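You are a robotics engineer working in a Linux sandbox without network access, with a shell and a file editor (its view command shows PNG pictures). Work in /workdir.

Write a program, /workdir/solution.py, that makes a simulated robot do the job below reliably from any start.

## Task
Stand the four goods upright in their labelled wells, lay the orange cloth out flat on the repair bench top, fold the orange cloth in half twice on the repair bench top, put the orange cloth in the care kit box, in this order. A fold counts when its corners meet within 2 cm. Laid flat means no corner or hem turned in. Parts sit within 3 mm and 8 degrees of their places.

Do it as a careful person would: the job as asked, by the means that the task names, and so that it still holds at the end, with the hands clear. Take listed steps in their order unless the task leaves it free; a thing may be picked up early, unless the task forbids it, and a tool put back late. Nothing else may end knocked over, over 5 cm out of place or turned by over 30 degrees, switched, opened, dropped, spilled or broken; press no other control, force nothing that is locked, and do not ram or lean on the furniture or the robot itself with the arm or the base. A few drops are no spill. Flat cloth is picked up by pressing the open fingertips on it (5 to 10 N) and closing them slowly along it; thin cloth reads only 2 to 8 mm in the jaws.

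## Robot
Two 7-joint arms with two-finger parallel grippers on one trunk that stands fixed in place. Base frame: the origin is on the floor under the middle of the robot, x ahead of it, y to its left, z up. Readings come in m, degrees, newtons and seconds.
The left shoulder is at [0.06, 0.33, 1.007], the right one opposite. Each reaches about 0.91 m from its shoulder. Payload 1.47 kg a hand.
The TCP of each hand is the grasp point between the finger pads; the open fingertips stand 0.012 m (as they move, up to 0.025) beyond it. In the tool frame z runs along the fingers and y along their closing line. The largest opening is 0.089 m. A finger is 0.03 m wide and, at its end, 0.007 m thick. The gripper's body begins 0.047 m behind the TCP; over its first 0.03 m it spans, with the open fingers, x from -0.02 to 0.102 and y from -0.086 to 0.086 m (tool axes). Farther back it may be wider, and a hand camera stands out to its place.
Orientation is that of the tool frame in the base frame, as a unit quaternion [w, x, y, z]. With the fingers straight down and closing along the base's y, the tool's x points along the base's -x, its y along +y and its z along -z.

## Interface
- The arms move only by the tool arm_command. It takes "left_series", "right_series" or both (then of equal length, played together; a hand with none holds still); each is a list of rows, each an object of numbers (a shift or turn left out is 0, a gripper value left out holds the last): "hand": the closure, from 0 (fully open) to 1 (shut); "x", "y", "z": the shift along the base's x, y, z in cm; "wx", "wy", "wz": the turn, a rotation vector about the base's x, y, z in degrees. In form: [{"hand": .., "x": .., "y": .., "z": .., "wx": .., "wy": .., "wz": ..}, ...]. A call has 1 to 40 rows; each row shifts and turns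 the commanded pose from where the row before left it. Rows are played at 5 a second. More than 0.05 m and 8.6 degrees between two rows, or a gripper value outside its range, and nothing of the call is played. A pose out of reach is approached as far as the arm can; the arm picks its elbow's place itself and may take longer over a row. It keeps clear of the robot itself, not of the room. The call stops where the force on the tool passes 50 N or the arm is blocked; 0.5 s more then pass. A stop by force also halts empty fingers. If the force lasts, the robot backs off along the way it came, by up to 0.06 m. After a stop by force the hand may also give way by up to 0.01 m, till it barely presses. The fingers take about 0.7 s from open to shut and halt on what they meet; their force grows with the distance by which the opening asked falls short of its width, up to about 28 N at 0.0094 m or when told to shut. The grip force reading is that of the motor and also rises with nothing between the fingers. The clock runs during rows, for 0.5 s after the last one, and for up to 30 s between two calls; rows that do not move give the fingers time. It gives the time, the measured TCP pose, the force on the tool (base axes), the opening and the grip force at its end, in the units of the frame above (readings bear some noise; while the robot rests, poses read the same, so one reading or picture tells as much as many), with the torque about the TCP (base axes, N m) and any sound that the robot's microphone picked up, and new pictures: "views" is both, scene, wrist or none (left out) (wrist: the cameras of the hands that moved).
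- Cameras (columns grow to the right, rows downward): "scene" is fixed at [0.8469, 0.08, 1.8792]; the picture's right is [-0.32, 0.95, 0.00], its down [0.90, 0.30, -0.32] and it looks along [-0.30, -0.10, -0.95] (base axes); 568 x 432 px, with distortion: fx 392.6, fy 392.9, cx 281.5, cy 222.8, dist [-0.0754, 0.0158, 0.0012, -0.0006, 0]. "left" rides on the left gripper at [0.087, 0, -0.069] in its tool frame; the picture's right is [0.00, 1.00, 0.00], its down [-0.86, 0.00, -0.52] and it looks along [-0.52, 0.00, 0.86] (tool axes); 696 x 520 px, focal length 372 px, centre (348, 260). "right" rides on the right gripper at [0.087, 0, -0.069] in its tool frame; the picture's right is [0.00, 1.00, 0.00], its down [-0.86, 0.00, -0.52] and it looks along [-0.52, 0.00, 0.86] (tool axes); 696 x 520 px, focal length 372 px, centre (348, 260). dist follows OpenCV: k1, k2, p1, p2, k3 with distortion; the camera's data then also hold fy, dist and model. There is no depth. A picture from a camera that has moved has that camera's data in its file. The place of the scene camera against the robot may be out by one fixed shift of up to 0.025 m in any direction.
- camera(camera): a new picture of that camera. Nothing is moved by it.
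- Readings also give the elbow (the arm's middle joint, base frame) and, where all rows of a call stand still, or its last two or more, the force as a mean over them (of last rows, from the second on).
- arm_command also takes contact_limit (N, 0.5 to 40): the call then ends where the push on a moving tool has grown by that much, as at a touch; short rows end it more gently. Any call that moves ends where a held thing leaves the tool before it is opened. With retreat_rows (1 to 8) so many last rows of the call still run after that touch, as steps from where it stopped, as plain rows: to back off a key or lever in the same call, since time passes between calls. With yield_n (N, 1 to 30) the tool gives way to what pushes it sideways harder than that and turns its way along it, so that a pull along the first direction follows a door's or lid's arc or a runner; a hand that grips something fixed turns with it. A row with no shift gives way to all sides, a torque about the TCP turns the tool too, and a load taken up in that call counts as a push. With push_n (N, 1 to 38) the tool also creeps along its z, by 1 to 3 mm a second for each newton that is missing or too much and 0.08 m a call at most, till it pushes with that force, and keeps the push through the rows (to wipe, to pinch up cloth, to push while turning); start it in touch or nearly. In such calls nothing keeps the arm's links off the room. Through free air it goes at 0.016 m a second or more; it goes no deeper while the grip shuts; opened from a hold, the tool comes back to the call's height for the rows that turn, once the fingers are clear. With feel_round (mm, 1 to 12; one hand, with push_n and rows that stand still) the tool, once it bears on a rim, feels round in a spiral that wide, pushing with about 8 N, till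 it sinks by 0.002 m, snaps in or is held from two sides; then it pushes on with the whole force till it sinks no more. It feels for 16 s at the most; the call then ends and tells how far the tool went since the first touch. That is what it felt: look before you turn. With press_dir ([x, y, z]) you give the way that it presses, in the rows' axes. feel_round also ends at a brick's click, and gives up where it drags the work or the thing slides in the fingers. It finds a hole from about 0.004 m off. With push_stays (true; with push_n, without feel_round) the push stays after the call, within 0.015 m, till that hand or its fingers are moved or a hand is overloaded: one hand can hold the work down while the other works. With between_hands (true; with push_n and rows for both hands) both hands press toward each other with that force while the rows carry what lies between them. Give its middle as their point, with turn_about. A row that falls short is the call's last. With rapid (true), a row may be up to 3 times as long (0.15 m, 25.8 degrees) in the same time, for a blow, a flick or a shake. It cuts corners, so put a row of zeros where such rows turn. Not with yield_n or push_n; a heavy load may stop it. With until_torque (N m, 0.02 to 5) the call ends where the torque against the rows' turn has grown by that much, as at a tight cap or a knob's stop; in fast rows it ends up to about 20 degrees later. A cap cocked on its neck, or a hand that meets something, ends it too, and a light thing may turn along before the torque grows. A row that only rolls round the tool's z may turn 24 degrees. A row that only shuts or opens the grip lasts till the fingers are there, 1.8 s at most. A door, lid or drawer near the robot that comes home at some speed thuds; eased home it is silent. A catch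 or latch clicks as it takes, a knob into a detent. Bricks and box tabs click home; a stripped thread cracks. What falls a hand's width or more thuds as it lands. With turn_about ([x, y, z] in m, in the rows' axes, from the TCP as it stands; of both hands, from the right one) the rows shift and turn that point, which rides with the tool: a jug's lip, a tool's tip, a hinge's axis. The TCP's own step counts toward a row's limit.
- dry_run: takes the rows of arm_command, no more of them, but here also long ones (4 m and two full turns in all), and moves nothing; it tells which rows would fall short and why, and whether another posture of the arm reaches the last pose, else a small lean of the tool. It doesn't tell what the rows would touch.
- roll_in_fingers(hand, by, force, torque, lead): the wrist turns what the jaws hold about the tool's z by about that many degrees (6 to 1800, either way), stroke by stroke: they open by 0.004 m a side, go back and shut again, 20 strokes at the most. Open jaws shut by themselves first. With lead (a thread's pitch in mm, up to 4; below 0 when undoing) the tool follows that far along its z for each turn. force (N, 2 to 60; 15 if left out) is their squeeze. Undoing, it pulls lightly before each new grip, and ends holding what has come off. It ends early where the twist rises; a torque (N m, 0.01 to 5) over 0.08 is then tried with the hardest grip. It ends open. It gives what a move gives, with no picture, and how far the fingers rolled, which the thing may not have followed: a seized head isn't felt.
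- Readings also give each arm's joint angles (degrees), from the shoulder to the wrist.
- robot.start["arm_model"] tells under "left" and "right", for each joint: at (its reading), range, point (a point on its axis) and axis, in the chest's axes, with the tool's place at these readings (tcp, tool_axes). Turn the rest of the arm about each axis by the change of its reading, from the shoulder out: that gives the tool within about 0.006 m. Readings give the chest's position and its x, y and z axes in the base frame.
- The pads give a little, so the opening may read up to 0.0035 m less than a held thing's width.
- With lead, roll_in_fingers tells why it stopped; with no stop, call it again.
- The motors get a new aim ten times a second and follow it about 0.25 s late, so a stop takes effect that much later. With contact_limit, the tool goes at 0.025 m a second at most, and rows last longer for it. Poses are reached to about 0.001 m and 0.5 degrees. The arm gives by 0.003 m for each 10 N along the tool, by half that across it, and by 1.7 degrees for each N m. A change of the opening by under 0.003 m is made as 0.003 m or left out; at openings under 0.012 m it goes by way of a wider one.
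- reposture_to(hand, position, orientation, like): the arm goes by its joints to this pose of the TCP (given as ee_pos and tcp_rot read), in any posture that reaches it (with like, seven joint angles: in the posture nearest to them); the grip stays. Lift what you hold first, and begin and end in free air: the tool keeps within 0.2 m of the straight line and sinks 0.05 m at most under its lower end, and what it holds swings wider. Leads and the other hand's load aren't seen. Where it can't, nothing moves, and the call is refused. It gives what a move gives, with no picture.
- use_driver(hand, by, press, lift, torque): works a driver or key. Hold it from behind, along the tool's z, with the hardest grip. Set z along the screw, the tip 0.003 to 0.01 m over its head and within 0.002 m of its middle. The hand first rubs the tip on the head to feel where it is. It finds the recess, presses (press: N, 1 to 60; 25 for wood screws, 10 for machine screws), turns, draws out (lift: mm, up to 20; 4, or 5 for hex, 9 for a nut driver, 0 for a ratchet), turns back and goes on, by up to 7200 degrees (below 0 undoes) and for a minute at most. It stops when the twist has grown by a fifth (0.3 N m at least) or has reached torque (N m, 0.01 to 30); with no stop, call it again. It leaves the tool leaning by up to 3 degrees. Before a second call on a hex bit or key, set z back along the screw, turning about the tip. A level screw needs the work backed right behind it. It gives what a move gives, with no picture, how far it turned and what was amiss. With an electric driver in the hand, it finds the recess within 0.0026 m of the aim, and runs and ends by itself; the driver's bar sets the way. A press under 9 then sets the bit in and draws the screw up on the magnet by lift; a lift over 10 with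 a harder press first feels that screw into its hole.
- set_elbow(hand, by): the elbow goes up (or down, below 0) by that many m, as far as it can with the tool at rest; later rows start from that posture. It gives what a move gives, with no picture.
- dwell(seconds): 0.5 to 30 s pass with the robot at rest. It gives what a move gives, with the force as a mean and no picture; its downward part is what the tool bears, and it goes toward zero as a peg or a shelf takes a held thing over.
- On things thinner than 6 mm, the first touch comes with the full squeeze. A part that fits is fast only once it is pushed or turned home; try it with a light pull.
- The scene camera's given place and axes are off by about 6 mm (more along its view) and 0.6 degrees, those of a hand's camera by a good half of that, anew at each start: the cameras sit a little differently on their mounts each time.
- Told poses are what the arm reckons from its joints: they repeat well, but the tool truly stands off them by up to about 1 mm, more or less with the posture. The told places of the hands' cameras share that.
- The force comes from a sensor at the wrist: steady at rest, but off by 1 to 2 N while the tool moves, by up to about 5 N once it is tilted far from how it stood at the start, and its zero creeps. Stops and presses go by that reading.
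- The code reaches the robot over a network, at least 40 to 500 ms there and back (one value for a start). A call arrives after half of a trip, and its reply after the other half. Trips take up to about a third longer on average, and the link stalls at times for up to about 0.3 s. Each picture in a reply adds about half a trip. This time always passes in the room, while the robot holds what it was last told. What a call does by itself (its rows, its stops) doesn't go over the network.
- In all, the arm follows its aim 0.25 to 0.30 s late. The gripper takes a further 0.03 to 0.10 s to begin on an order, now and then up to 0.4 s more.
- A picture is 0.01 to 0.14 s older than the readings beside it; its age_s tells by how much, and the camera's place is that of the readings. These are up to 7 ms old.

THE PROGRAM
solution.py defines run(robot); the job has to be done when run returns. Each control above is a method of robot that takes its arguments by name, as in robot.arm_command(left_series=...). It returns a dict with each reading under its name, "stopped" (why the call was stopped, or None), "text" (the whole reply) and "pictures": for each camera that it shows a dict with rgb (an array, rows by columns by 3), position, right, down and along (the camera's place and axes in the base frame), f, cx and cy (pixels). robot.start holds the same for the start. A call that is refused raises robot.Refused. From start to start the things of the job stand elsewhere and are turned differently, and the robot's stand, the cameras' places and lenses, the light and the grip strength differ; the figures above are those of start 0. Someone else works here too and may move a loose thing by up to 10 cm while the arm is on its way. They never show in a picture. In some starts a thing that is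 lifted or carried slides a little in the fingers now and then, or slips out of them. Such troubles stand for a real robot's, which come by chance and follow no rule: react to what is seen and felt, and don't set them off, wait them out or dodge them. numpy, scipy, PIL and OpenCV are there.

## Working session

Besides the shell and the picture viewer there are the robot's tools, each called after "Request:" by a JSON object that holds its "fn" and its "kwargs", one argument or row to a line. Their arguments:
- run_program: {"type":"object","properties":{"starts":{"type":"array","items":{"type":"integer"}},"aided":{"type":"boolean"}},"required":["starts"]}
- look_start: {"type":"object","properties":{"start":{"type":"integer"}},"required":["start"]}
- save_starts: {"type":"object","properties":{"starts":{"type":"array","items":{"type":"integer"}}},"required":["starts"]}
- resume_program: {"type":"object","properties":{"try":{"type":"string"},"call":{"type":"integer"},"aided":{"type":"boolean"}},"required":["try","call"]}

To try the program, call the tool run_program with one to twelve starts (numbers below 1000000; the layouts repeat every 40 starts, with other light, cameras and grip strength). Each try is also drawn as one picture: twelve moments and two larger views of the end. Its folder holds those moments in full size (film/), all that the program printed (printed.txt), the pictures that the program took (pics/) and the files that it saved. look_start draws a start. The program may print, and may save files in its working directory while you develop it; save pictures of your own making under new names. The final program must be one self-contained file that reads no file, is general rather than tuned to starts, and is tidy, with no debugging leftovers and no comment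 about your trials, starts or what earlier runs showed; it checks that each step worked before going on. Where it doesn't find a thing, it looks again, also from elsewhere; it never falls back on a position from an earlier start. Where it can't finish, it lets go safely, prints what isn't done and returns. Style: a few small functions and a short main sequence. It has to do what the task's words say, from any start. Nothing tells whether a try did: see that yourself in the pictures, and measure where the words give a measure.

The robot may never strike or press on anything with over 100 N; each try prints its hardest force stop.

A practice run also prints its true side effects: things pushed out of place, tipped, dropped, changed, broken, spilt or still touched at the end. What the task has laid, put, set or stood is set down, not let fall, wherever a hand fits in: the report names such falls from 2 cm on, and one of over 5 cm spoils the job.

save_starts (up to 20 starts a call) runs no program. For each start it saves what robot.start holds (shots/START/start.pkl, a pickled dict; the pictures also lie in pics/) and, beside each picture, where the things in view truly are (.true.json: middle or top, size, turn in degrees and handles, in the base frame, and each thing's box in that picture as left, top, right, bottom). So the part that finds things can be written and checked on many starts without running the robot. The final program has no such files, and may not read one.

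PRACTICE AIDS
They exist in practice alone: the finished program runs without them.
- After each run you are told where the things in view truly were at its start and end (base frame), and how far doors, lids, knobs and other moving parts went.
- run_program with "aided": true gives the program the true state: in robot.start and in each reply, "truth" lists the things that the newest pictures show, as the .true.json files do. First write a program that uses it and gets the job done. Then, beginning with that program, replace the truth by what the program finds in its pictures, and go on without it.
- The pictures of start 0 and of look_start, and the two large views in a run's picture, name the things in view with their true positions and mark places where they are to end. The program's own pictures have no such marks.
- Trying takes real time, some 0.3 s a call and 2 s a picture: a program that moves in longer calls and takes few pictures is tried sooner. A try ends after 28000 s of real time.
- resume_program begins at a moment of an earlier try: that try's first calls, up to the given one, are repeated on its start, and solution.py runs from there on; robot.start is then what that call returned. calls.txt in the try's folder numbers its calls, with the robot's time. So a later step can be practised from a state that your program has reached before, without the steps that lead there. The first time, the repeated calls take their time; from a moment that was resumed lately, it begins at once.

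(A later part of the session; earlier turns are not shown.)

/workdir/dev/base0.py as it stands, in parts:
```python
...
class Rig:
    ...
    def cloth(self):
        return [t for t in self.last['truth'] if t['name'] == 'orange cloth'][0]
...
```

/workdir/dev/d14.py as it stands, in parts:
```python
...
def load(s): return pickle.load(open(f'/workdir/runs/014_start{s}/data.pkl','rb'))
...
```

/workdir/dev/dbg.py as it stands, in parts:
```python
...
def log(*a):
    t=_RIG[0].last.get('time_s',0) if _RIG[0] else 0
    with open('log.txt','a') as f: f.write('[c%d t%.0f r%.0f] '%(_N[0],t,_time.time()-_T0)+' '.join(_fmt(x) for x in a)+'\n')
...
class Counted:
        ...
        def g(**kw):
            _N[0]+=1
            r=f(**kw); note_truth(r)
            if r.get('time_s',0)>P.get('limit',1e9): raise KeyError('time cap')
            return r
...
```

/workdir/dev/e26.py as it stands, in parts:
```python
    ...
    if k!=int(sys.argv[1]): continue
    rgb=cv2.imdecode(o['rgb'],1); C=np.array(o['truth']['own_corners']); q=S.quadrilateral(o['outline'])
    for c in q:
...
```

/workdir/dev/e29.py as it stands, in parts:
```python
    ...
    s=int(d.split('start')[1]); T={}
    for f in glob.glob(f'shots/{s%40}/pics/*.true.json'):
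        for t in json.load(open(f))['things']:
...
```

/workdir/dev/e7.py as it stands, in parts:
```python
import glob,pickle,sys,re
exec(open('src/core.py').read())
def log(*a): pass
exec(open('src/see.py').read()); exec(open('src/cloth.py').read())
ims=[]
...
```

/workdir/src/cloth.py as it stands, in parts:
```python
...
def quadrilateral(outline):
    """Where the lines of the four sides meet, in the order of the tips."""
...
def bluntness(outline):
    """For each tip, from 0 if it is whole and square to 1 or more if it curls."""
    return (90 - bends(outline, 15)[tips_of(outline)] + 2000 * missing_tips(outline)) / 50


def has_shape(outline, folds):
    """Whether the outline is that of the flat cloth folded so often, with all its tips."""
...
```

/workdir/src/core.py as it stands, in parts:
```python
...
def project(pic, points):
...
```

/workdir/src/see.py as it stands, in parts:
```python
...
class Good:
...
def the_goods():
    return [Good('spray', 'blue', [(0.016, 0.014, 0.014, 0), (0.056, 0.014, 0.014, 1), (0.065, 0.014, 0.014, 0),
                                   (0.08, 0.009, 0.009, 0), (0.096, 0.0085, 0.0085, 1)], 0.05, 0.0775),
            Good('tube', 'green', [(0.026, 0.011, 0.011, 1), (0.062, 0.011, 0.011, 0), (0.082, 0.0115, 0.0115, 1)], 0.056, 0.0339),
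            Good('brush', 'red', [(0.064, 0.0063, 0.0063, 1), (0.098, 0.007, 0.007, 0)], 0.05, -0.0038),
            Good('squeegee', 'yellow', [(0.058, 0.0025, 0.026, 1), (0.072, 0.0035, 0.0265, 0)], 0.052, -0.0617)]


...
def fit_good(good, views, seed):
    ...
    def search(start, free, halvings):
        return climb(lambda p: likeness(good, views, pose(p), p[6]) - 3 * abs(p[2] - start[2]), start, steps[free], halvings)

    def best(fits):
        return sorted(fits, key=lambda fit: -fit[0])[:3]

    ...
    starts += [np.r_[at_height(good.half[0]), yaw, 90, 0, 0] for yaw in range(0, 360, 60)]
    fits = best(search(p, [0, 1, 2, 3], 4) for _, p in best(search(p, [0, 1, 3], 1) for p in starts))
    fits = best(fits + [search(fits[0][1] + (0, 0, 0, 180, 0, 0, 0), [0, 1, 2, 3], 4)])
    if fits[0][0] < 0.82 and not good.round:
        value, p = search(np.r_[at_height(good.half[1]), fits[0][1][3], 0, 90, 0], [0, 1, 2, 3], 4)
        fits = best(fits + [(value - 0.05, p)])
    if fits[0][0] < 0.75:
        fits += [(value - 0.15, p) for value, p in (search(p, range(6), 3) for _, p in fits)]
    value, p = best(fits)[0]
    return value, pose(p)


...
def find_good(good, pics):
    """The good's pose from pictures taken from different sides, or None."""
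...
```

```bash
cd /workdir && cat dev/e30.py | head -50; python3 dev/e30.py 042 043 | tail -6; diff dev/cloth_v10.py src/cloth.py
```

```text
# fold error budget: bottom shift in scoop / arch / release, top shift in release
import glob,re,sys,numpy as np
P=lambda s:np.array([[int(v) for v in p.split(',')] for p in s.split()],float)
R={1:[],2:[]}
for r in sys.argv[1:]:
  for d in sorted(glob.glob(f'runs/{r}_*')):
    mv=st=None
    for l in open(d+'/log.txt'):
        if '] MOVE' in l: mv=l.split()[-1]; st=None
        if mv!='fold': continue
        if m:=re.search(r'\] flat (.*) \| tips (.*) o (.*)',l): F=P(m[1]); o=m[3]
        elif m:=re.search(r'\] landed (.*) \| tips (.*) o',l): L,T=P(m[1]),P(m[2]); st=1
        elif m:=re.search(r'\] cloth true (.*) open (\S+) top (\S+)',l):
            C=P(m[1])
            if not st: B=C; continue
            st=None; k=1 if float(m[2])>.4 else 2; far=B[:,0]>600
            for sel in ([B[:,1]>B[:,1].mean(),B[:,1]<B[:,1].mean()] if k==1 else [np.ones(4,bool)]):
                b=lambda A:A[far&sel,:2].mean(0); t=lambda A:A[~far&sel,:2].mean(0)
                row=np.r_[b(F)-b(B),b(L)-b(F),b(C)-b(L),t(C)-t(L),t(C)-b(C),t(C)-b(C)+b(L)-b(B)]; R[k].append(row)
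                if k==2: print('%4s'%d.split('start')[1],' |'.join('%4d%4d'%tuple(p) for p in row.reshape(-1,2)),'hem',int(L[~far,2].mean()-18),'o',o,'top',m[3])
for k in R: print(k,'scoop arch rel | top rel | err | err closed loop\n',np.round(np.mean(R[k],0),1),'\n',np.round(np.std(R[k],0),1))
1 scoop arch rel | top rel | err | err closed loop
 [-2.5 -0.1  3.5  0.2  1.5  0.1 26.5 -0.6  0.4  0.7  1.4  0.9] 
 [1.7 1.6 4.8 1.3 3.8 1.4 6.  9.1 5.8 5.3 5.3 4.4]
2 scoop arch rel | top rel | err | err closed loop
 [-2.  -2.3  1.8 -0.2  0.5  0.8 28.7  3.8  1.4  2.4  1.3 -0.1] 
 [1.6 3.3 2.6 1.8 1.4 1.  4.7 1.9 5.5 7.  5.  5.2]
186c186
<     return max(np.median(patch) - patch.min() for patch in patches) > 0.35
---
>     return max(np.median(patch) - patch.min() for patch in patches) > 0.4
192c192
<     return (np.linalg.norm(outline[tips_of(outline)[2:]] - far, axis=1).max() < 0.022
---
>     return (np.linalg.norm(outline[tips_of(outline)[2:]] - far, axis=1).max() < 0.025
525c525,526
< ARCH = ((0.4, 0.09), (0.6, 0.09), (0.92, 0.04), (1, 0.018))     # (part of the way, height) of a fold
---
> ARCH = ((0.4, 0.09), (0.6, 0.09), (0.7, 0.075)), ((0.92, 0.04), (1, 0.018))    # (part of the way, height) of a fold, up and down
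> HEM = (0.025, 0.031)    # how far the hem falls beyond the fingertips, in the first and in the second fold
548a550,559
> def far_tip(rig, hand, expected):
>     """Where the hand, halfway through a fold, sees the far tip on its side: lifting the near side may have shifted it."""
>     plan = Plan(rig.picture(hand), expected - 0.035, expected + 0.035, 0.003)
>     points = plan.place(np.argwhere(cv2.morphologyEx(colour_mask(plan.rgb, 'orange'), cv2.MORPH_OPEN, disc(3)))[:, ::-1])
>     snap('far', plan, [expected], [], rig)  #D
>     if not 300 < len(points) < 3000:
>         return expected
>     return np.array([points[np.argmax(points @ (1, SIGN[hand])), 0], SIGN[hand] * np.percentile(SIGN[hand] * points[:, 1], 99)])
> 
> 
551c562,569
<     y, inward = min(0, bench.lane - 0.04 + 0.06 * bench.folds), (5, 22)[bench.folds]
---
>     def swing(way):
>         sideways = np.average(far[:, 1] - quad[:2, 1], weights=(1, 1 - folds)) - 0.001 * folds
>         ends = np.c_[far[:, 0] - HEM[folds], starts[:, 1] + sideways]
>         rig.move({h: [edgewise(rig, h, above(start + part * (end - start), z), 10 - 20 * part, 35 + part * (inward - 35)) for part, z in way]
>                   for h, start, end in zip(HANDS, starts, ends)}, step=0.02)
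>         return ends
>     folds = bench.folds
>     y, inward = min(0, bench.lane - 0.04 + 0.06 * folds), (5, 22)[folds]
554,561c572,577
<     quad = take_side(rig, bench, outline, y)
<     starts = np.array([rig.tip(h)[:2] for h in HANDS])
<     sideways = np.average(quad[:1:-1, 1] - quad[:2, 1], weights=(1, 1 - bench.folds))
<     ends = np.c_[quad[:1:-1, 0] + quad[:2, 0] - FRONT - 0.003 - 0.002 * bench.folds, starts[:, 1] + sideways]
<     folds, bench.folds = bench.folds + 1, None
<     rig.move({h: [edgewise(rig, h, above(start + part * (end - start), z), 10 - 20 * part, 35 + part * (inward - 35)) for part, z in ARCH]
<               for h, start, end in zip(HANDS, starts, ends)}, step=0.02)
<     held = lay_edge(rig, ends, inward, 0.007 * (folds - 1))
---
>     quad, bench.folds = take_side(rig, bench, outline, y), None
>     starts, far = np.array([rig.tip(h)[:2] for h in HANDS]), quad[:1:-1]
>     swing(ARCH[0])
>     far = far + [far_tip(rig, h, tip) - tip for h, tip in zip(HANDS[:2 - folds], far)]
>     log('drift', far - quad[:1:-1])  #D
>     held = lay_edge(rig, swing(ARCH[1]), inward, 0.007 * folds)
563,564c579,580
<     if held and has_shape(outline, folds) and corners_meet(bench.plan, outline, quad[2:]):
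<         bench.folds = folds
---
>     if held and has_shape(outline, folds + 1) and corners_meet(bench.plan, outline, far[::-1]):
>         bench.folds = folds + 1
```

```bash
cd /workdir && ls runs/044_start121/pics | tail -30 | tr '\n' ' '; sed -n 305,315p runs/044_start121/calls.txt | cut -c1-150; cat $(ls runs/044_start121/pics/*.json | tail -1) | head -c 600
```

```text
422_right.json 422_right.png 430_right.json 430_right.png 442_left.json 442_left.png 445_right.json 445_right.png 448_left.json 448_left.png 451_right.json 451_right.png 460_right.json 460_right.png 463_left.json 463_left.png 465_left.json 465_left.png 467_left.json 467_left.png 470_left.json 470_left.png 472_left.json 472_left.png 474_left.json 474_left.png 476_left.json 476_left.png 478_left.json 478_left.png 305 895.5 s arm_command
306 901.1 s arm_command
307 904.2 s arm_command
308 906.8 s arm_command
309 909.1 s arm_command
310 912.5 s arm_command
311 912.8 s camera
312 913.5 s camera
313 916.9 s arm_command
314 918.6 s arm_command
315 922.0 s arm_command
{"position": [0.6088, 0.1528, 1.0177], "right": [0.4373, -0.8993, 0.0049], "down": [-0.8732, -0.4259, -0.237], "along": [0.2153, 0.0994, -0.9715], "f": 371.9, "cx": 348.0, "cy": 260.0, "age_s": 0.023}
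```

```bash
cd /workdir && cat > dev/e32.py <<'E'
# per-corner table of fold K
import glob,re,sys,numpy as np
P=lambda s:np.array([[int(v) for v in p.split(',')] for p in s.split()],float)
def folds(runs):
  for r in runs:
   for d in sorted(glob.glob(f'runs/{r}_*')):
    mv=st=None;dr=None
    for l in open(d+'/log.txt'):
        if '] MOVE' in l: mv=l.split()[-1]; st=None
        if mv!='fold': continue
        if m:=re.search(r'\] flat (.*) \| tips (.*) o (.*)',l): F=P(m[1]); TF=P(m[2]); o=m[3]
        elif m:=re.search(r'\] there (.*)',l): Q=1000*np.array(eval(m[1]))
        elif m:=re.search(r'\[c(\d+).*\] drift (.*)',l): dr=1000*np.array(eval(m[2])); cd=int(m[1])
        elif m:=re.search(r'\] landed (.*) \| tips (.*) o',l): L,T=P(m[1]),P(m[2]); st=1
        elif m:=re.search(r'\[c(\d+).*\] cloth true (.*) open (\S+) top (\S+)',l):
            C=P(m[2])
            if not st: B=C; cb=int(m[1]); continue
            st=None; k=1 if float(m[3])>.4 else 2
            yield dict(d=d,k=k,B=B,F=F,TF=TF,L=L,T=T,C=C,Q=Q,dr=dr,cb=cb,cc=int(m[1]),cd=cd if dr is not None else 0,o=o)
if __name__=='__main__':
  rows=[]
  for f in folds(sys.argv[1:]):
    if f['k']!=1: continue
    B=f['B']; far=B[:,0]>600
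    for i,sel in enumerate([B[:,1]>B[:,1].mean(),B[:,1]<B[:,1].mean()]):
        if (far&sel).sum()!=1: continue
        b=lambda A:f[A][far&sel][0]; t=lambda A:f[A][~far&sel][0]; s=1-2*i
        rows.append([int(f['d'].split('start')[1]),i,475-t('B')[0],t('B')[2],475-f['Q'][i,0],t('L')[2]-f['T'][i,2],b('F')[0]-f['T'][i,0],b('L')[0]-b('F')[0],b('C')[0]-b('L')[0],t('C')[0]-f['T'][i,0],
            s*(t('L')[1]-f['T'][i,1]),s*(t('C')[1]-f['T'][i,1]),t('C')[0]-b('C')[0],s*(t('C')[1]-b('C')[1]),t('C')[2]])
  R=np.array(rows); names='start hand ovh z est hem gap arch rel fall outL outC errx erry z'.split()
  print(' '.join('%5s'%n for n in names))
  for r in R[np.lexsort((R[:,5],R[:,1]))]: print(' '.join('%5d'%round(v) for v in r))
E
python3 dev/e32.py 042 043 044
```

```text
start  hand   ovh     z   est   hem   gap  arch   rel  fall  outL  outC  errx  erry     z
  104     0    12   -10    21     9    20     0     0    19     4     9    -1   -17     8
   99     0    18    -7    23     9    27     5    -1    23     2    15    -8    -4     3
  121     0    16     2    27     9    31    -1     0    14    15    18   -16     3     5
  126     0    23     0    21    10    28     1     0    16    10    14   -13     1     6
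  132     0    16   -10    18    11    30     0     0    14    14    15   -16    -5     6
  130     0    13     1    22    12    19     4     2    12    16    21   -13     4     2
   97     0    19    -2    21    15    17    -2     1    24    13    17     8     3    11
  127     0    17   -10    22    15    28     3     0    21     9    13   -10    -8    15
  101     0    22    -7    21    16    25     3    -1    26    11    17    -1    -3     2
   98     0    24    -2    24    16    25     1     1    24    11    15    -3     1     8
  115     0    20    -2    18    16    18     8     0    27     7    15     1    -2     1
  120     0    20    -5    23    16    29    -2     0    26    10    17    -1     0     4
  103     0    24    -1    19    17    18     7     2    30    13    15     3     0     7
  114     0    22    -5    20    17    21     9     0    27     8    13    -3     3     4
  132     0    15    -9    18    17    29     0     0    25     8    16    -4    -5    13
  109     0    18   -10    20    18    21     9     1    26    19    24    -5     0    12
  124     0    16   -10    20    18    30     0     0    25     4    12    -5    -9     8
  118     0    25     1    23    19    26     0     0    26    11    19     0     7     5
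  118     0    22     1    20    19    20     4     1    26    12    18     1     0     1
  129     0    24   -10    22    19    29     2     0    30    15    21    -1     0     2
  107     0    23    -4    20    20    21     6     0    24     8    16    -3     1     1
  111     0    22   -11    21    20    20     4     1    30    12    19     5     1     6
  117     0    24    -5    19    20    19     8     2    31    11    18     2     1     7
  100     0    21   -11    21    21    22    23    -1    29    10    13   -15   -10     2
  102     0    23    -7    20    21    21     6     0    25     8    16    -2    -1     5
  113     0    21    -6    22    21    22     1    10    37    13    19     4     5     8
  116     0    20   -10    21    21    20     7    18    47     8    15     2    -2     7
  122     0    23    -9    22    21    29     0     1    30    10    18     0    -3     4
  105     0    24    -8    23    22    25     3     1    29     3    15     0     5     1
  105     0    25    -9    23    22    24     2     2    28     4    18     0     5     5
  116     0    22   -11    21    22    23     4     0    28    14    22     1     2     5
  125     0    20   -11    22    22    31     4     0    28    14    25    -7     4     1
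  106     0    24   -14    24    23    28     3     0    28     7    21    -3     1     1
  110     0    23    -9    22    23    24     1     2    29     8    18     2     0     3
  131     0    25    -7    23    23    27     2    -1    28     6    15     0    -9     4
  130     0    25    -6    22    24    27     1    -3    24     8    22    -1     1     2
  108     0    25   -13    25    27    28     3     2    30     3    19    -3     2     6
  110     0    12   -15    21    27    15     2    -1    28     5    12    12   -12    20
  112     0    22   -14    23    27    23     3    -2    26     7    21     2     0     2
  123     0    26    -6    24    27    28     0    -1    27     7    23     0    -1     2
  130     1    16   -12    19     0    27     3     1    17     8    10   -14    -4    17
  100     1    17    -1    31    13    34    -6     5    13    14    23   -20    18     4
  126     1    17    -4    16    13    29    12     0    26     6    19   -15    -2     4
  114     1    17    -4    18    14    25    -2     1    15    19    24    -9     0    13
  120     1    14   -12    19    14    20    11     0    24     5    14    -7   -10    11
  110     1    24     1    22    17    23    16     1    30     8    17   -10    -3     3
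  109     1    17    -9    19    18    19     4     1    25    11    17     1    -4     5
  110     1    18     0    20    18    22     3     0    24     5     9    -1    -5     7
  116     1    24    -1    21    18    19    -1     4    27    10    17     5     0     4
  117     1    22    -6    23    18    20    -1     1    29     5    11     9    -3    13
  121     1    21    -7    20    18    29    13     0    23    17    26   -19     2     2
  127     1    19    -9    19    18    31     1     0    27    -1    10    -5    -9     2
  105     1    16   -12    21    19    24    -1     0    24    10    19     1    -4     5
  108     1    19    -8    19    19    19    -1    -1    27     6    15    10    -5     5
   99     1    17    -9    20    19    26    -2     0    25    16    20     1     1     9
  118     1    20     7    18    19    19     0     0    21    15    21     2     2     2
  125     1    19    -7    20    19    24     0     1    25     4    15     0    -1    13
  129     1    19    -9    20    19    31     0     0    29     7    17    -2    -2     2
  132     1    22    -8    24    19    15     0     0    21     9    16     6    19    10
  105     1    22    -9    18    20    18     2     0    24     9    18     4    -5     6
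  107     1    20    -9    21    21    22    -1     0    25     8    20     4    -4     8
   97     1    21    -9    19    21    18    13     0    31     9    17     0    -5     1
  113     1    22    -6    20    21    20     4     0    27     1    16     3    -2     1
  122     1    22    -5    17    21    29     3     0    27    11    21    -5    -2     8
  103     1    21   -10    21    22    20     3     5    37     8    18     9    -3     4
  104     1    22    -9    19    22    21     4     0    26    11    22     1     3     3
  115     1    23   -11    23    22    25     2     1    28     7    19     0     2     3
  116     1    20   -13    21    22    20     6    -3    23     4    18     0    -1     9
  132     1    25    -7    23    22    28     2     0    27    12    20    -3     1     1
  118     1    24    -7    19    23    18     0     3    31     9    17    10    -3     1
  124     1    20   -10    18    23    29     0     2    26    11    20    -5    -2    10
  131     1    21    -8    20    23    28     0     0    25    13    23    -3     3     1
  101     1    22    -8    23    24    29     2    10    43    12    17     2    -8     2
  102     1    22    -9    20    24    20     1     0    27    12    23     6     2     7
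   98     1    23   -10    20    24    22     6     0    31     8    20     3    -5     2
  111     1    22   -13    23    24    26     5     0    28    10    22    -3     0     2
  112     1    23   -14    22    24    26     3    16    47     7    17     2    -3     2
  130     1    20   -11    20    24    29     3    21    51     8    16    -2     0     2
  123     1    24   -10    22    25    28     2     9    40     2    15     1    -4     6
  106     1    18   -20    20    26    22     1     0    28     4    16     5    -8     2
```

```bash
cd /workdir && cat > dev/e33.py <<'E'
# mid-arch pictures
import sys,json,glob; sys.path.insert(0,'dev')
from e32 import *
import cv2
def midpics(d):
    out=[]
    for j in sorted(glob.glob(d+'/pics/*.json')):
        if j.endswith('true.json'): continue
        J=json.load(open(j))
        if 'position' in J and J['position'][2]<0.93 and abs(J['along'][1])>0.6 and abs(J['along'][0])<0.25 and 0.6<J['position'][0]<0.7 and abs(J['right'][0])>.95: out.append((j,J))
    return out
if __name__=='__main__':
    ims=[]
    for s in sys.argv[1:]:
        for j,J in midpics('runs/044_start'+s)[:3]:
            im=cv2.imread(j[:-5]+'.png'); cv2.putText(im,s+j[-14:-5],(5,20),0,.6,(0,255,0)); ims.append(cv2.resize(im,None,fx=.75,fy=.75,interpolation=cv2.INTER_AREA))
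    cv2.imwrite('v/m.png',np.vstack([np.hstack(ims[i:i+3]) for i in range(0,len(ims),3)]))
E
python3 dev/e33.py 121 123 132; grep -h "^ARCH" dev/cloth_v*.py
```

```text
ARCH = ((0.4, 0.09), (0.6, 0.09), (0.92, 0.04), (1, 0.018))     # (part of the way, height) of a fold
ARCH = ((0.4, 0.09), (0.6, 0.09), (0.7, 0.075)), ((0.92, 0.04), (1, 0.018))    # (part of the way, height) of a fold, up and down
ARCH = ((0.1, 0.035), (0.4, 0.088), (0.6, 0.088), (0.92, 0.04), (1, 0.018))     # (part of the way, height) of a fold
ARCH = ((0.4, 0.09), (0.6, 0.09), (0.92, 0.044), (1, 0.022))     # (part of the way, height) of a fold
ARCH = ((0.4, 0.09), (0.6, 0.09), (0.92, 0.04), (1, 0.018))     # (part of the way, height) of a fold
ARCH = ((0.4, 0.09), (0.6, 0.09), (0.92, 0.04), (1, 0.018))     # (part of the way, height) of a fold
ARCH = ((0.4, 0.09), (0.6, 0.09), (0.92, 0.04), (1, 0.018))     # (part of the way, height) of a fold
ARCH = ((0.4, 0.09), (0.6, 0.09), (0.92, 0.04), (1, 0.018))     # (part of the way, height) of a fold
ARCH = ((0.4, 0.09), (0.6, 0.09), (0.92, 0.04), (1, 0.018))     # (part of the way, height) of a fold
```

View /workdir/v/m.png

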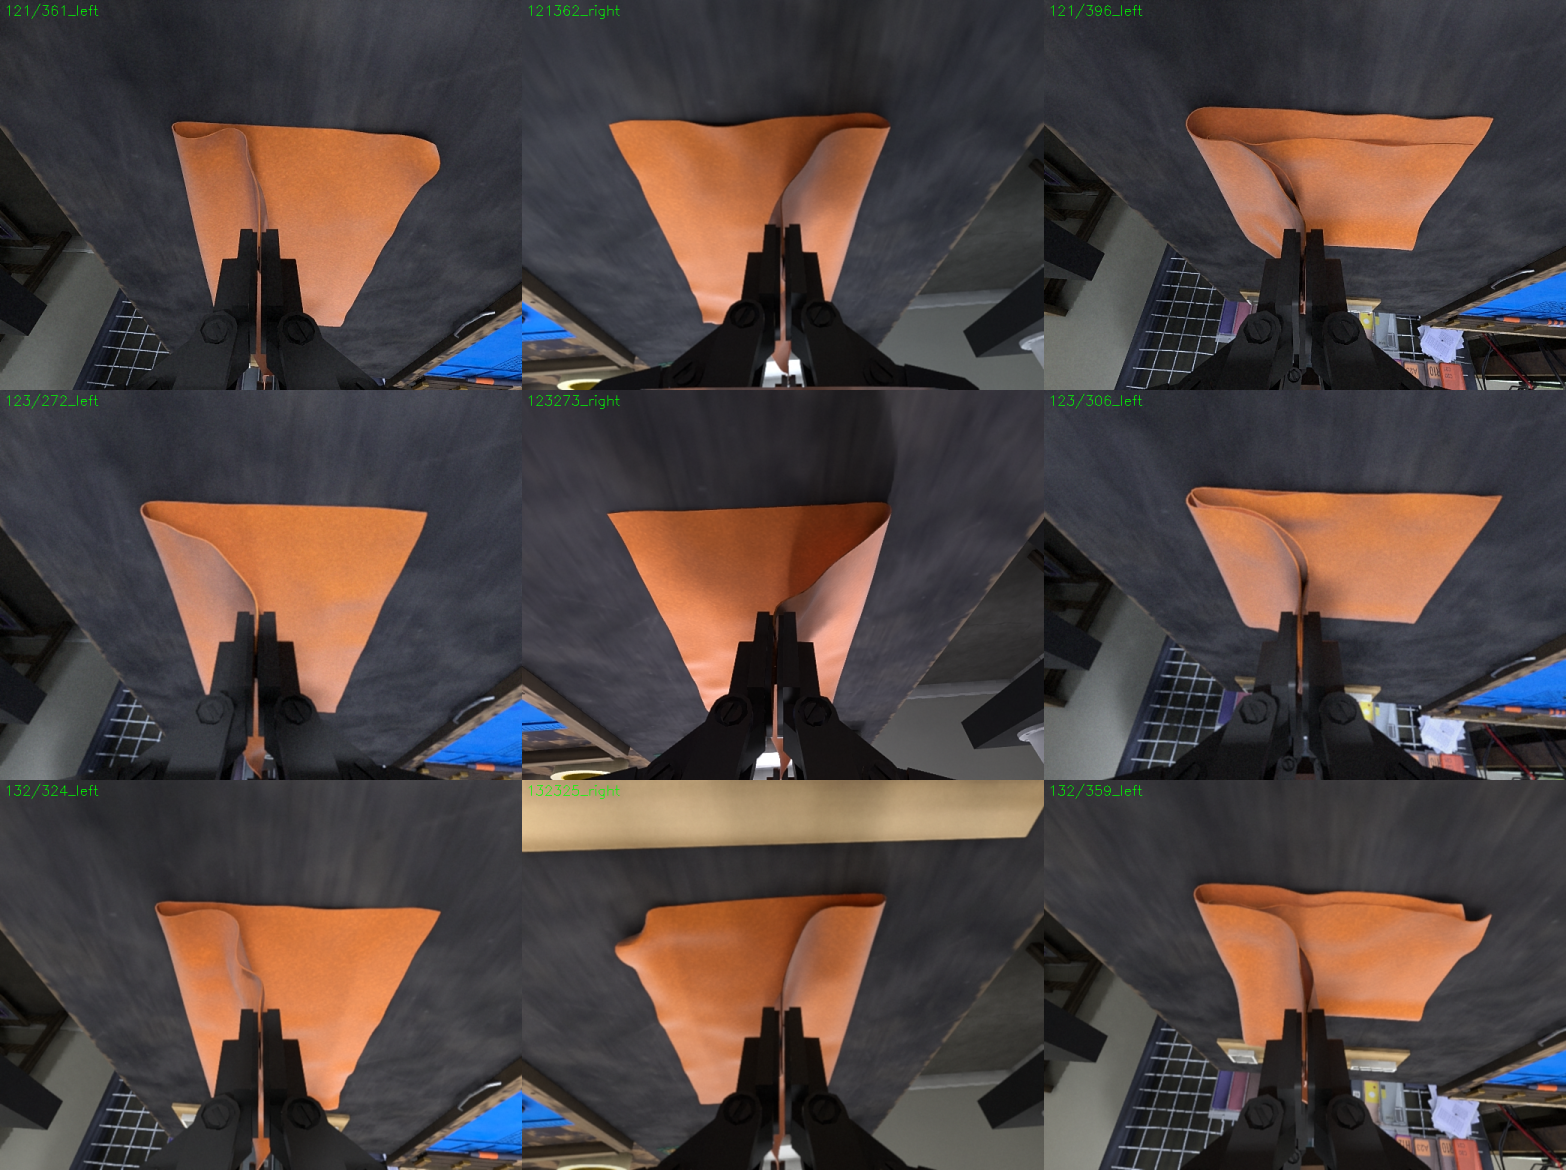

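```bash
cd /workdir && cat > dev/e34.py <<'E'
# corner crops: flat state (4 corners), at the edge (2 near), after fold 1 (2 far)
import sys,pickle; sys.path.insert(0,'dev')
from e32 import *
import cv2
def crop(d,c,pts,centre):
    D=pickle.load(open(f'{d}/o_{c:03d}.pkl','rb')); im=cv2.imdecode(D['rgb'],1)[...,::-1]
    im=cv2.copyMakeBorder(im,50,50,50,50,0); r,q=np.round(centre[:2]-1000*D['low']).astype(int)+50
    o=cv2.resize(im[r-32:r+32,q-32:q+32],None,fx=3,fy=3,interpolation=cv2.INTER_CUBIC)
    for p in 1000*np.array(D['truth']['own_corners']):
        v,u=(p[:2]-1000*D['low']+50-[r-32,q-32]+.5)*3; cv2.circle(o,(int(u),int(v)),3,(255,255,0),1)
    return o
if __name__=='__main__':
  rows=[]
  for f in folds([sys.argv[1]]):
    if f['k']!=1 or f['d'].split('start')[1] not in sys.argv[2:]: continue
    d=f['d']; t=open(d+'/log.txt').read(); c0=max(int(c) for c in re.findall(r'\[c(\d+) \S+ \S+\] MOVE fold',t) if int(c)<f['cb'])
    A=1000*np.array(pickle.load(open(f'{d}/o_{c0:03d}.pkl','rb'))['truth']['own_corners']); B=f['B']
    order=sorted(range(4),key=lambda i:(B[i,0]>600,-B[i,1]))
    row=[crop(d,c0,A,A[i]) for i in order]+[crop(d,f['cb'],B,B[i]) for i in order[:2]]+[crop(d,f['cc'],B,f['C'][i]) for i in order[2:]]
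    cv2.putText(row[0],d[-3:],(3,15),0,.5,(0,255,0)); rows.append(np.hstack(row))
  cv2.imwrite('v/m.png',np.vstack(rows))
E
python3 dev/e34.py 044 121 126 127 130 132
```

```text
(no output)
```

View /workdir/v/m.png

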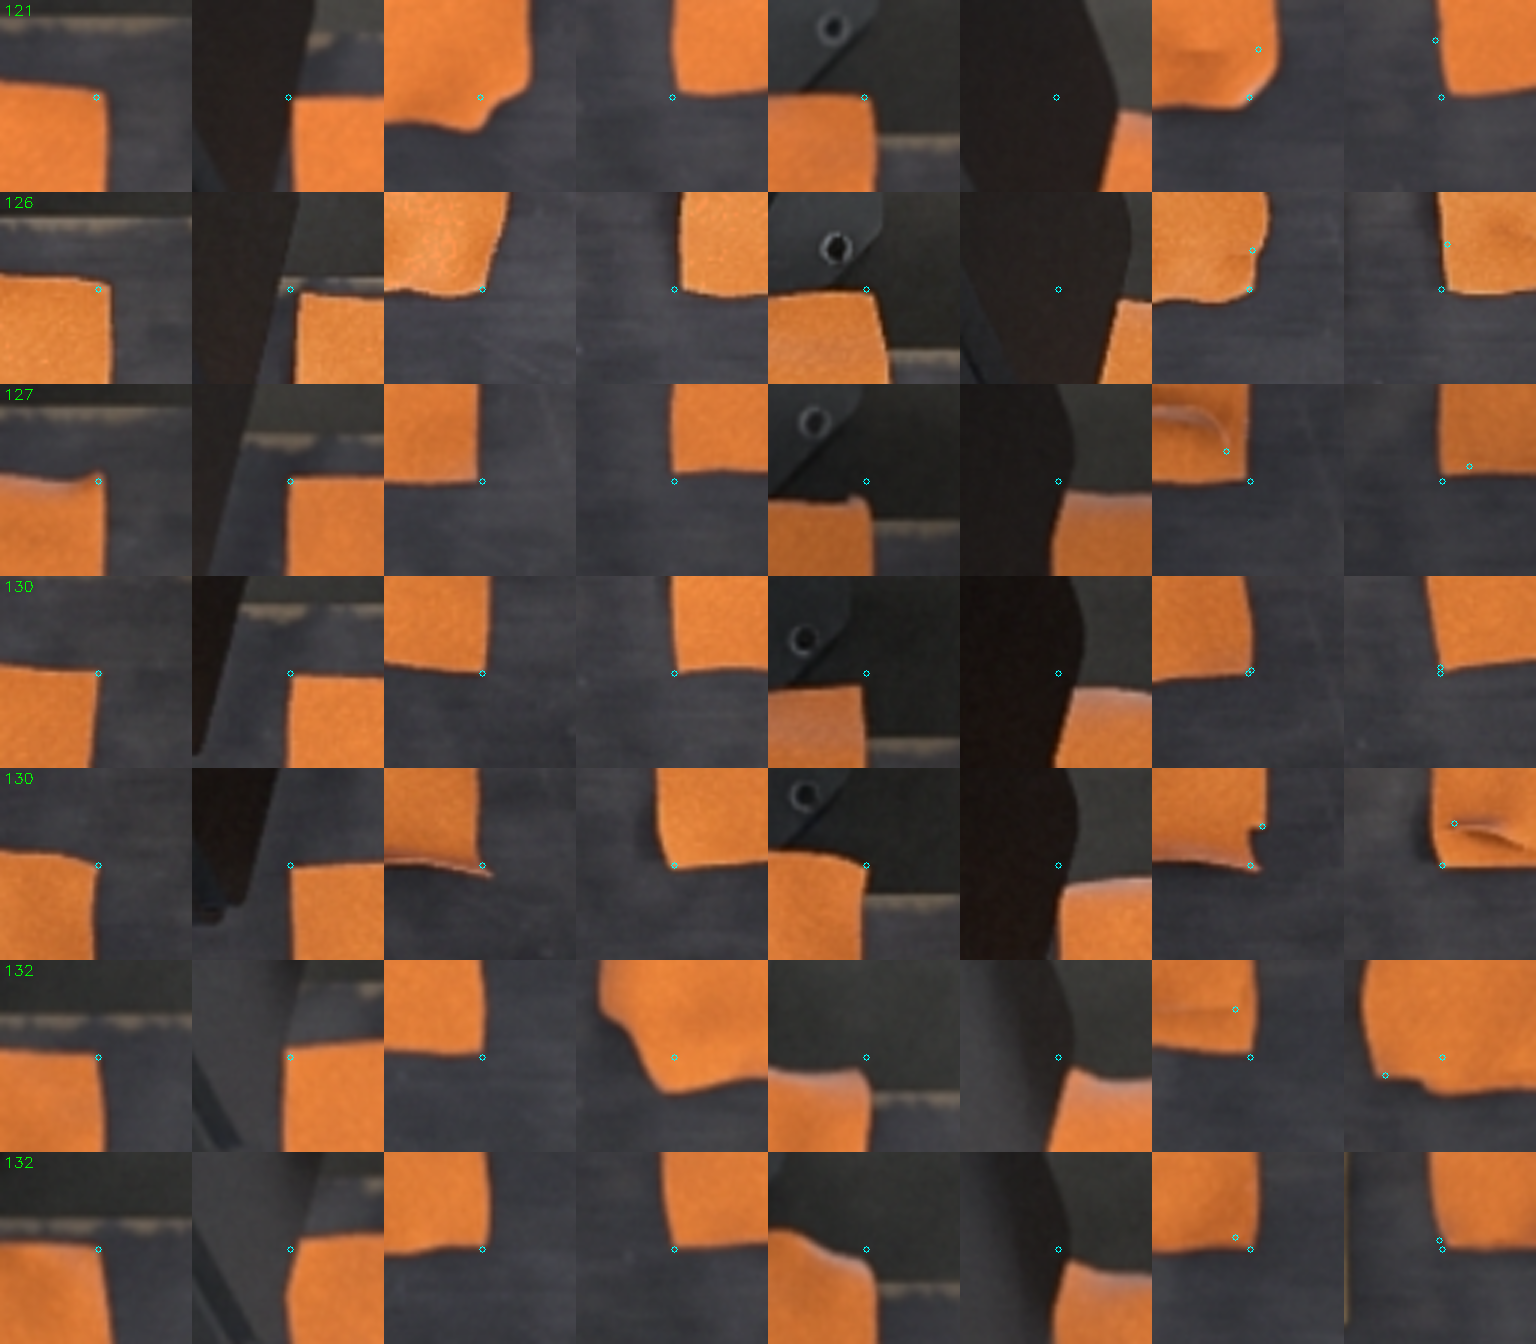

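```bash
cd /workdir && cat > dev/e35.py <<'E'
import sys,pickle,re,glob,numpy as np
exec(open('src/core.py').read()); exec(open('src/see.py').read()); exec(open('src/cloth.py').read())
def log(*a): pass
for r in sys.argv[1:]:
  for d in sorted(glob.glob(f'runs/{r}_*'),key=lambda d:int(d.split('start')[1])):
    t=open(d+'/log.txt').read(); out=[]
    t0=t[:t.find('MOVE fold')]
    for c in re.findall(r'\[c(\d+) \S+ \S+\] blunt [1-9]',t0):
        D=pickle.load(open(f'{d}/o_{int(c):03d}.pkl','rb')); o=D['outline']; C=np.array(D['truth']['own_corners'])
        if not has_shape(o,0): out.append('-'); continue
        q=quadrilateral(o); b=bluntness(o); ids=[np.linalg.norm(C[:,:2]-p,axis=1).argmin() for p in q]
        out.append(' '.join('%s%.0f/%.0f'%('abcd'[i],10*max(0,x),1000*(C[i,2]-.76)) for i,x in zip(ids,b)))
    print(d.split('start')[1],' | '.join(out))
E
python3 dev/e35.py 042 043 044; python3 dev/sm.py 042 | sed 's/c[0-9]*=//g; s/<[^>]*>//g' | awk '{s=$1; f=0; for(i=2;i<=NF;i++){if($i~/mm/) s=s" "$i; if($i=="spread"&&s==$1) f++}; printf "%s (%d); ", s, f}';python3 dev/sm.py 043 | sed 's/c[0-9]*=//g; s/<[^>]*>//g' | awk '{s=$1; f=0; for(i=2;i<=NF;i++){if($i~/mm/) s=s" "$i; if($i=="spread"&&s==$1) f++}; printf "%s (%d); ", s, f}'
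```

```text
97 - | - | a4/1 b3/1 c3/1 d8/13
98 d14/1 c6/1 b4/1 a5/1 | a5/7 b5/1 c1/3 d6/12
99 c5/13 d10/11 a5/2 b5/15 | b6/1 a6/1 d10/1 c5/1
100 - | c2/1 d7/1 a3/1 b5/4 | b5/1 a5/1 d11/20 c4/1
101 d2/1 c2/1 b4/1 a0/1 | a3/1 b5/1 c1/1 d1/1
102 c3/1 b15/9 a0/4 d5/3 | d6/1 a4/1 b8/3 c1/3
103 d7/1 c10/1 b3/1 a4/1 | a2/6 b3/1 c7/2 d4/12
104 c3/1 b1/1 a1/2 d15/6 | d14/1 a1/1 b1/17 c1/4 | c2/1 b5/1 a2/2 d15/6 | d15/1 a2/1 b2/8 c3/3 | c5/1 b6/1 a4/1 d15/7 | d13/1 a6/1 b1/4 c3/3
105 c1/1 b7/2 a4/1 d15/1 | d3/6 a3/1 b3/7 c2/1 | c3/1 b5/2 a4/1 d6/2
106 - | a3/1 b9/1 c2/1 d4/1
107 d4/1 a3/1 b0/10 c7/1 | c5/4 b2/1 a0/9 d1/2
108 d4/1 a10/1 b4/1 c2/1 | c3/1 b5/1 a4/4 d2/9
109 c2/5 d3/1 a5/1 b1/4 | b2/2 a6/1 d4/1 c2/6
110 - | b14/1 a0/7 d6/1 c4/1 | c4/1 d9/10 a1/6 b3/6
111 d11/1 c4/1 b2/1 a0/1 | a5/1 b3/1 c2/1 d4/11
112 d5/1 c2/1 b3/1 a1/1 | a3/1 b8/1 c3/1 d0/11
113 d17/9 c4/1 b4/1 a2/1 | a5/1 b5/1 c4/1 d9/2
114 d9/1 a10/9 b0/11 c2/1 | c5/1 b2/1 a4/1 d5/3
115 a5/1 b4/1 c2/1 d7/1 | d5/7 c3/1 b7/1 a5/2
116 a4/1 b7/2 c1/6 d3/8 | d6/1 c4/1 b5/1 a4/1
117 d6/1 c11/1 b4/1 a2/1 | a4/1 b6/1 c8/13 d4/12
118 - | c10/1 b5/1 a1/1 d1/2 | d2/4 a2/1 b2/12 c7/4
119 
120 - | b16/11 a7/1 d0/9 c7/1 | c6/2 d10/1 a2/7 b14/1 | b14/9 a8/1 d2/9 c5/1 | c6/4 d8/1 a2/9 b10/1
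121 a8/11 b5/1 c2/1 d10/1 | d14/19 c8/1 b3/1 a7/1 | a7/7 b11/1 c1/4 d13/1 | d13/13 c3/1 b3/1 a8/1 | a6/7 b3/1 c5/1 d14/1 | d15/10 c7/1 b3/1 a6/2 | a6/7 b2/1 c4/1 d13/1
122 - | - | - | d5/5 a0/5 b0/3 c3/1 | c3/1 b6/1 a2/2 d4/1
123 d7/1 c4/1 b1/4 a3/1 | a2/6 b4/1 c2/1 d5/1
124 d9/1 a9/1 b7/8 c4/1 | c5/1 b11/1 a1/2 d8/7 | d9/1 a7/1 b2/15 c7/1
125 - | - | d4/1 c9/1 b3/9 a2/1
126 d14/15 c13/1 b1/1 a7/1 | a7/7 b3/1 c6/5 d9/1
127 d6/10 a4/1 b3/3 c0/11 | c2/11 b4/1 a2/1 d4/3
128 
129 d3/1 c3/1 b5/1 a0/1 | a2/2 b4/1 c4/1 d2/1
130 d5/1 c2/1 b4/1 a3/1 | a2/4 b3/1 c2/1 d3/2
131 - | b7/1 c4/1 d2/2 a3/1
132 b8/4 a5/7 d12/1 c3/1 | - | b6/1 a4/7 d13/1 c4/1 | - | b5/1 a5/8 d13/1 c3/1
97 8mm1 8mm1 9mm2 7mm2 (1); 98 5mm1 8mm2 8mm2 (1); 99 9mm1 10mm2 14mm2 (3); 100 31mm1 41mm2 (1); 101 8mm1 6mm2 11mm2 (1); 102 8mm1 24mm2 25mm2 (2); 103 9mm1 14mm2 13mm2 (1); 104 17mm1 14mm2 17mm2 (1); 105 8mm1 16mm2 5mm1 9mm2 10mm2 (1); 106 9mm1 16mm2 13mm2 (1); 107 5mm1 14mm2 18mm2 (2); 108 11mm1 10mm2 10mm2 (2); 109 11mm1 11mm2 15mm2 (2); 110 10mm1 19mm1 19mm2 (2); 111 5mm1 11mm2 10mm2 (1); 112 3mm1 7mm2 16mm2 (1); 113 9mm1 11mm2 13mm2 (1); 114 15mm1 8mm2 15mm2 (2); 115 2mm1 8mm2 12mm2 (2); 116 8mm1 5mm1 19mm2 (3); 117 9mm1 6mm2 12mm2 (2); 118 10mm1 25mm2 2mm1 14mm2 17mm2 (2); 119 (0); 120 12mm1 10mm2 13mm2 (2); 
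```

```bash
cd /workdir && cat > /tmp/a.py <<'E'
import pickle
exec(open('src/core.py').read()); exec(open('src/see.py').read())
np.set_printoptions(precision=3,suppress=True,linewidth=200)
ims=[]
for n in (19,103,117,137):
    D=pickle.load(open(f'runs/044_start128/look_{n:03d}.pkl','rb')); g=the_goods()[0]
    t=[t for k,t in D['truth'].items() if g.name in k][0]
    for p in D['pics']:
        u,v=project(p,t['centre']).astype(int); print(n,u,v,p['position']); u,v=np.clip((u,v),0,(696,520)); im=cv2.copyMakeBorder(p['rgb'],120,120,120,120,0)[v:v+240,u:u+240]; ims.append(im)
cv2.imwrite('v/m.png',np.vstack([np.hstack(ims[:4]),np.hstack(ims[4:])])[...,::-1])
E
python3 /tmp/a.py; grep -h "sees" runs/04[1-4]*/log.txt | awk '$7<0.66 && /err/ {print $4,$6,$7,$9,$11,$12,$13,$(NF-4),$(NF-3),$NF}' | sort | head -30
```

```text
19 335 389 [ 0.776 -0.172  1.035]
19 455 351 [ 0.78  -0.357  1.033]
103 344 131 [ 0.476 -0.168  1.018]
103 342 136 [ 0.358 -0.271  1.017]
117 335 102 [0.642 0.204 1.018]
117 339 100 [0.61  0.05  1.018]
137 333 27 [0.556 0.273 1.071]
137 391 51 [0.515 0.058 1.069]
l spray 0.54 90 [23.3, -3.9, 0.0] [0.503, -0.323, 90
l tube 0.63 0 [-1.3, -1.0, -0.1] [0.751, 0.214, 0
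l tube 0.65 0 [-0.2, -0.1, 0.2] [0.76, 0.314, 0
r brush 0.60 0 [0.6, -0.0, -1.8] [0.611, -0.268, 0
r brush 0.65 0 [0.1, -0.3, -1.0] [0.611, -0.268, 0
r spray 0.56 0 [-0.6, -0.1, -0.3] [0.542, -0.299, 0
r spray 0.57 0 [2.3, 2.5, 0.0] [0.488, -0.336, 0
r spray 0.60 0 [-0.6, -0.0, -2.7] [0.573, -0.298, 0
r squeegee 0.57 90 [2.7, 13.4, -0.5] [0.591, 0.076, 90
r squeegee 0.58 0 [-3.1, -0.1, 1.8] [0.562, -0.414, 0
r tube 0.57 0 [0.3, 0.7, -1.1] [0.531, -0.183, 0
r tube 0.62 0 [-1.1, -0.2, -0.4] [0.65, -0.142, 0
r tube 0.62 0 [0.3, 1.2, 2.0] [0.504, -0.353, 0
r tube 0.62 0 [0.4, 1.8, -2.8] [0.553, -0.254, 0
r tube 0.63 0 [0.5, -1.0, 2.5] [0.531, -0.182, 0
r tube 0.64 0 [-0.2, 2.2, -0.0] [0.669, -0.398, 0
r tube 0.64 0 [-0.7, 0.5, -0.0] [0.632, -0.138, 0
```

View /workdir/v/m.png

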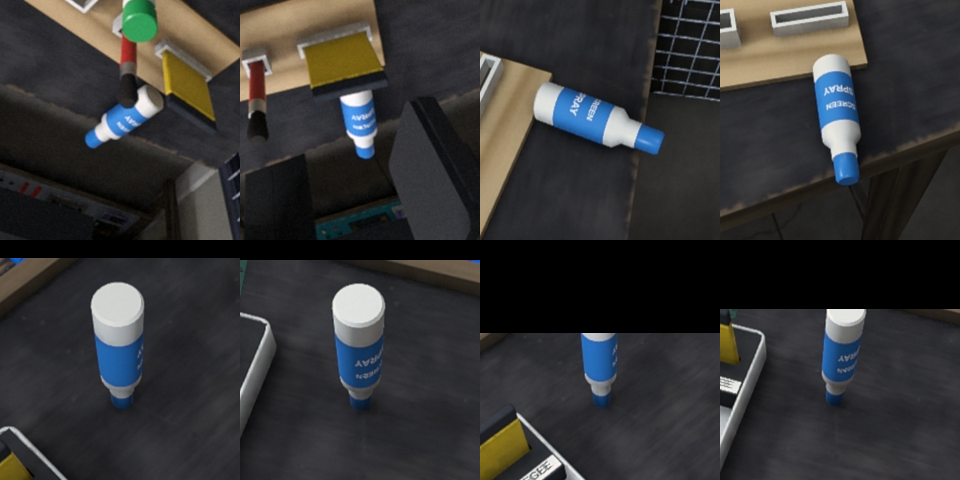

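```bash
cd /workdir && cat > /tmp/a.py <<'E'
import pickle
exec(open('src/core.py').read()); s=open('src/see.py').read()
s=s.replace("    value, p = best(fits)[0]\n","    value, p = best(fits)[0]\n    print('seed',seed); [print('  ',round(v,2),q) for v,q in fits]\n"); exec(s)
np.set_printoptions(precision=3,suppress=True,linewidth=200)
for n in (103,117):
    D=pickle.load(open(f'runs/044_start128/look_{n:03d}.pkl','rb')); g=the_goods()[0]
    t=[t for k,t in D['truth'].items() if g.name in k][0]; print(t['centre'],t['yaw'])
    find_good(g,D['pics'])
E
python3 /tmp/a.py
```

```text
[0.503, -0.323, 0.774] 77.0
seed [ 0.518 -0.322  0.785]
   0.54 [  0.526  -0.327   0.774 346.     90.      0.      0.   ]
   0.54 [  0.526  -0.327   0.774 346.     90.      0.      0.   ]
   0.54 [  0.526  -0.327   0.774 -14.     90.      0.      0.   ]
   0.4 [  0.526  -0.327   0.774 346.     91.25   27.5     0.   ]
   0.4 [  0.526  -0.327   0.774 346.     91.25   27.5     0.   ]
   0.4 [  0.526  -0.327   0.774 -14.     91.25   27.5     0.   ]
seed [ 0.464 -0.313  0.77 ]
   0.31 [  0.469  -0.308   0.813 208.      0.      0.      0.02 ]
   0.31 [ 0.469 -0.308  0.813 14.     0.     0.     0.02 ]
   0.3 [ 0.47  -0.309  0.809  8.     0.     0.     0.   ]
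   0.18 [  0.466  -0.309   0.813 200.     -6.25    0.      0.02 ]
   0.18 [ 0.467 -0.309  0.813 20.     5.    -1.25   0.02 ]
   0.18 [ 0.468 -0.311  0.809 22.     7.5   -2.5    0.   ]
[0.762, 0.101, 0.808] 144.0
seed [0.764 0.101 0.8  ]
   0.45 [  0.776   0.111   0.785 436.     90.      0.      0.   ]
   0.43 [  0.775   0.088   0.785 277.     90.      0.      0.   ]
   0.43 [  0.775   0.088   0.785 277.     90.      0.      0.   ]
   0.35 [  0.774   0.106   0.785 434.    116.25  -20.      0.   ]
   0.36 [  0.773   0.095   0.785 287.    111.25    1.25    0.   ]
   0.36 [  0.773   0.095   0.785 287.    111.25    1.25    0.   ]
```

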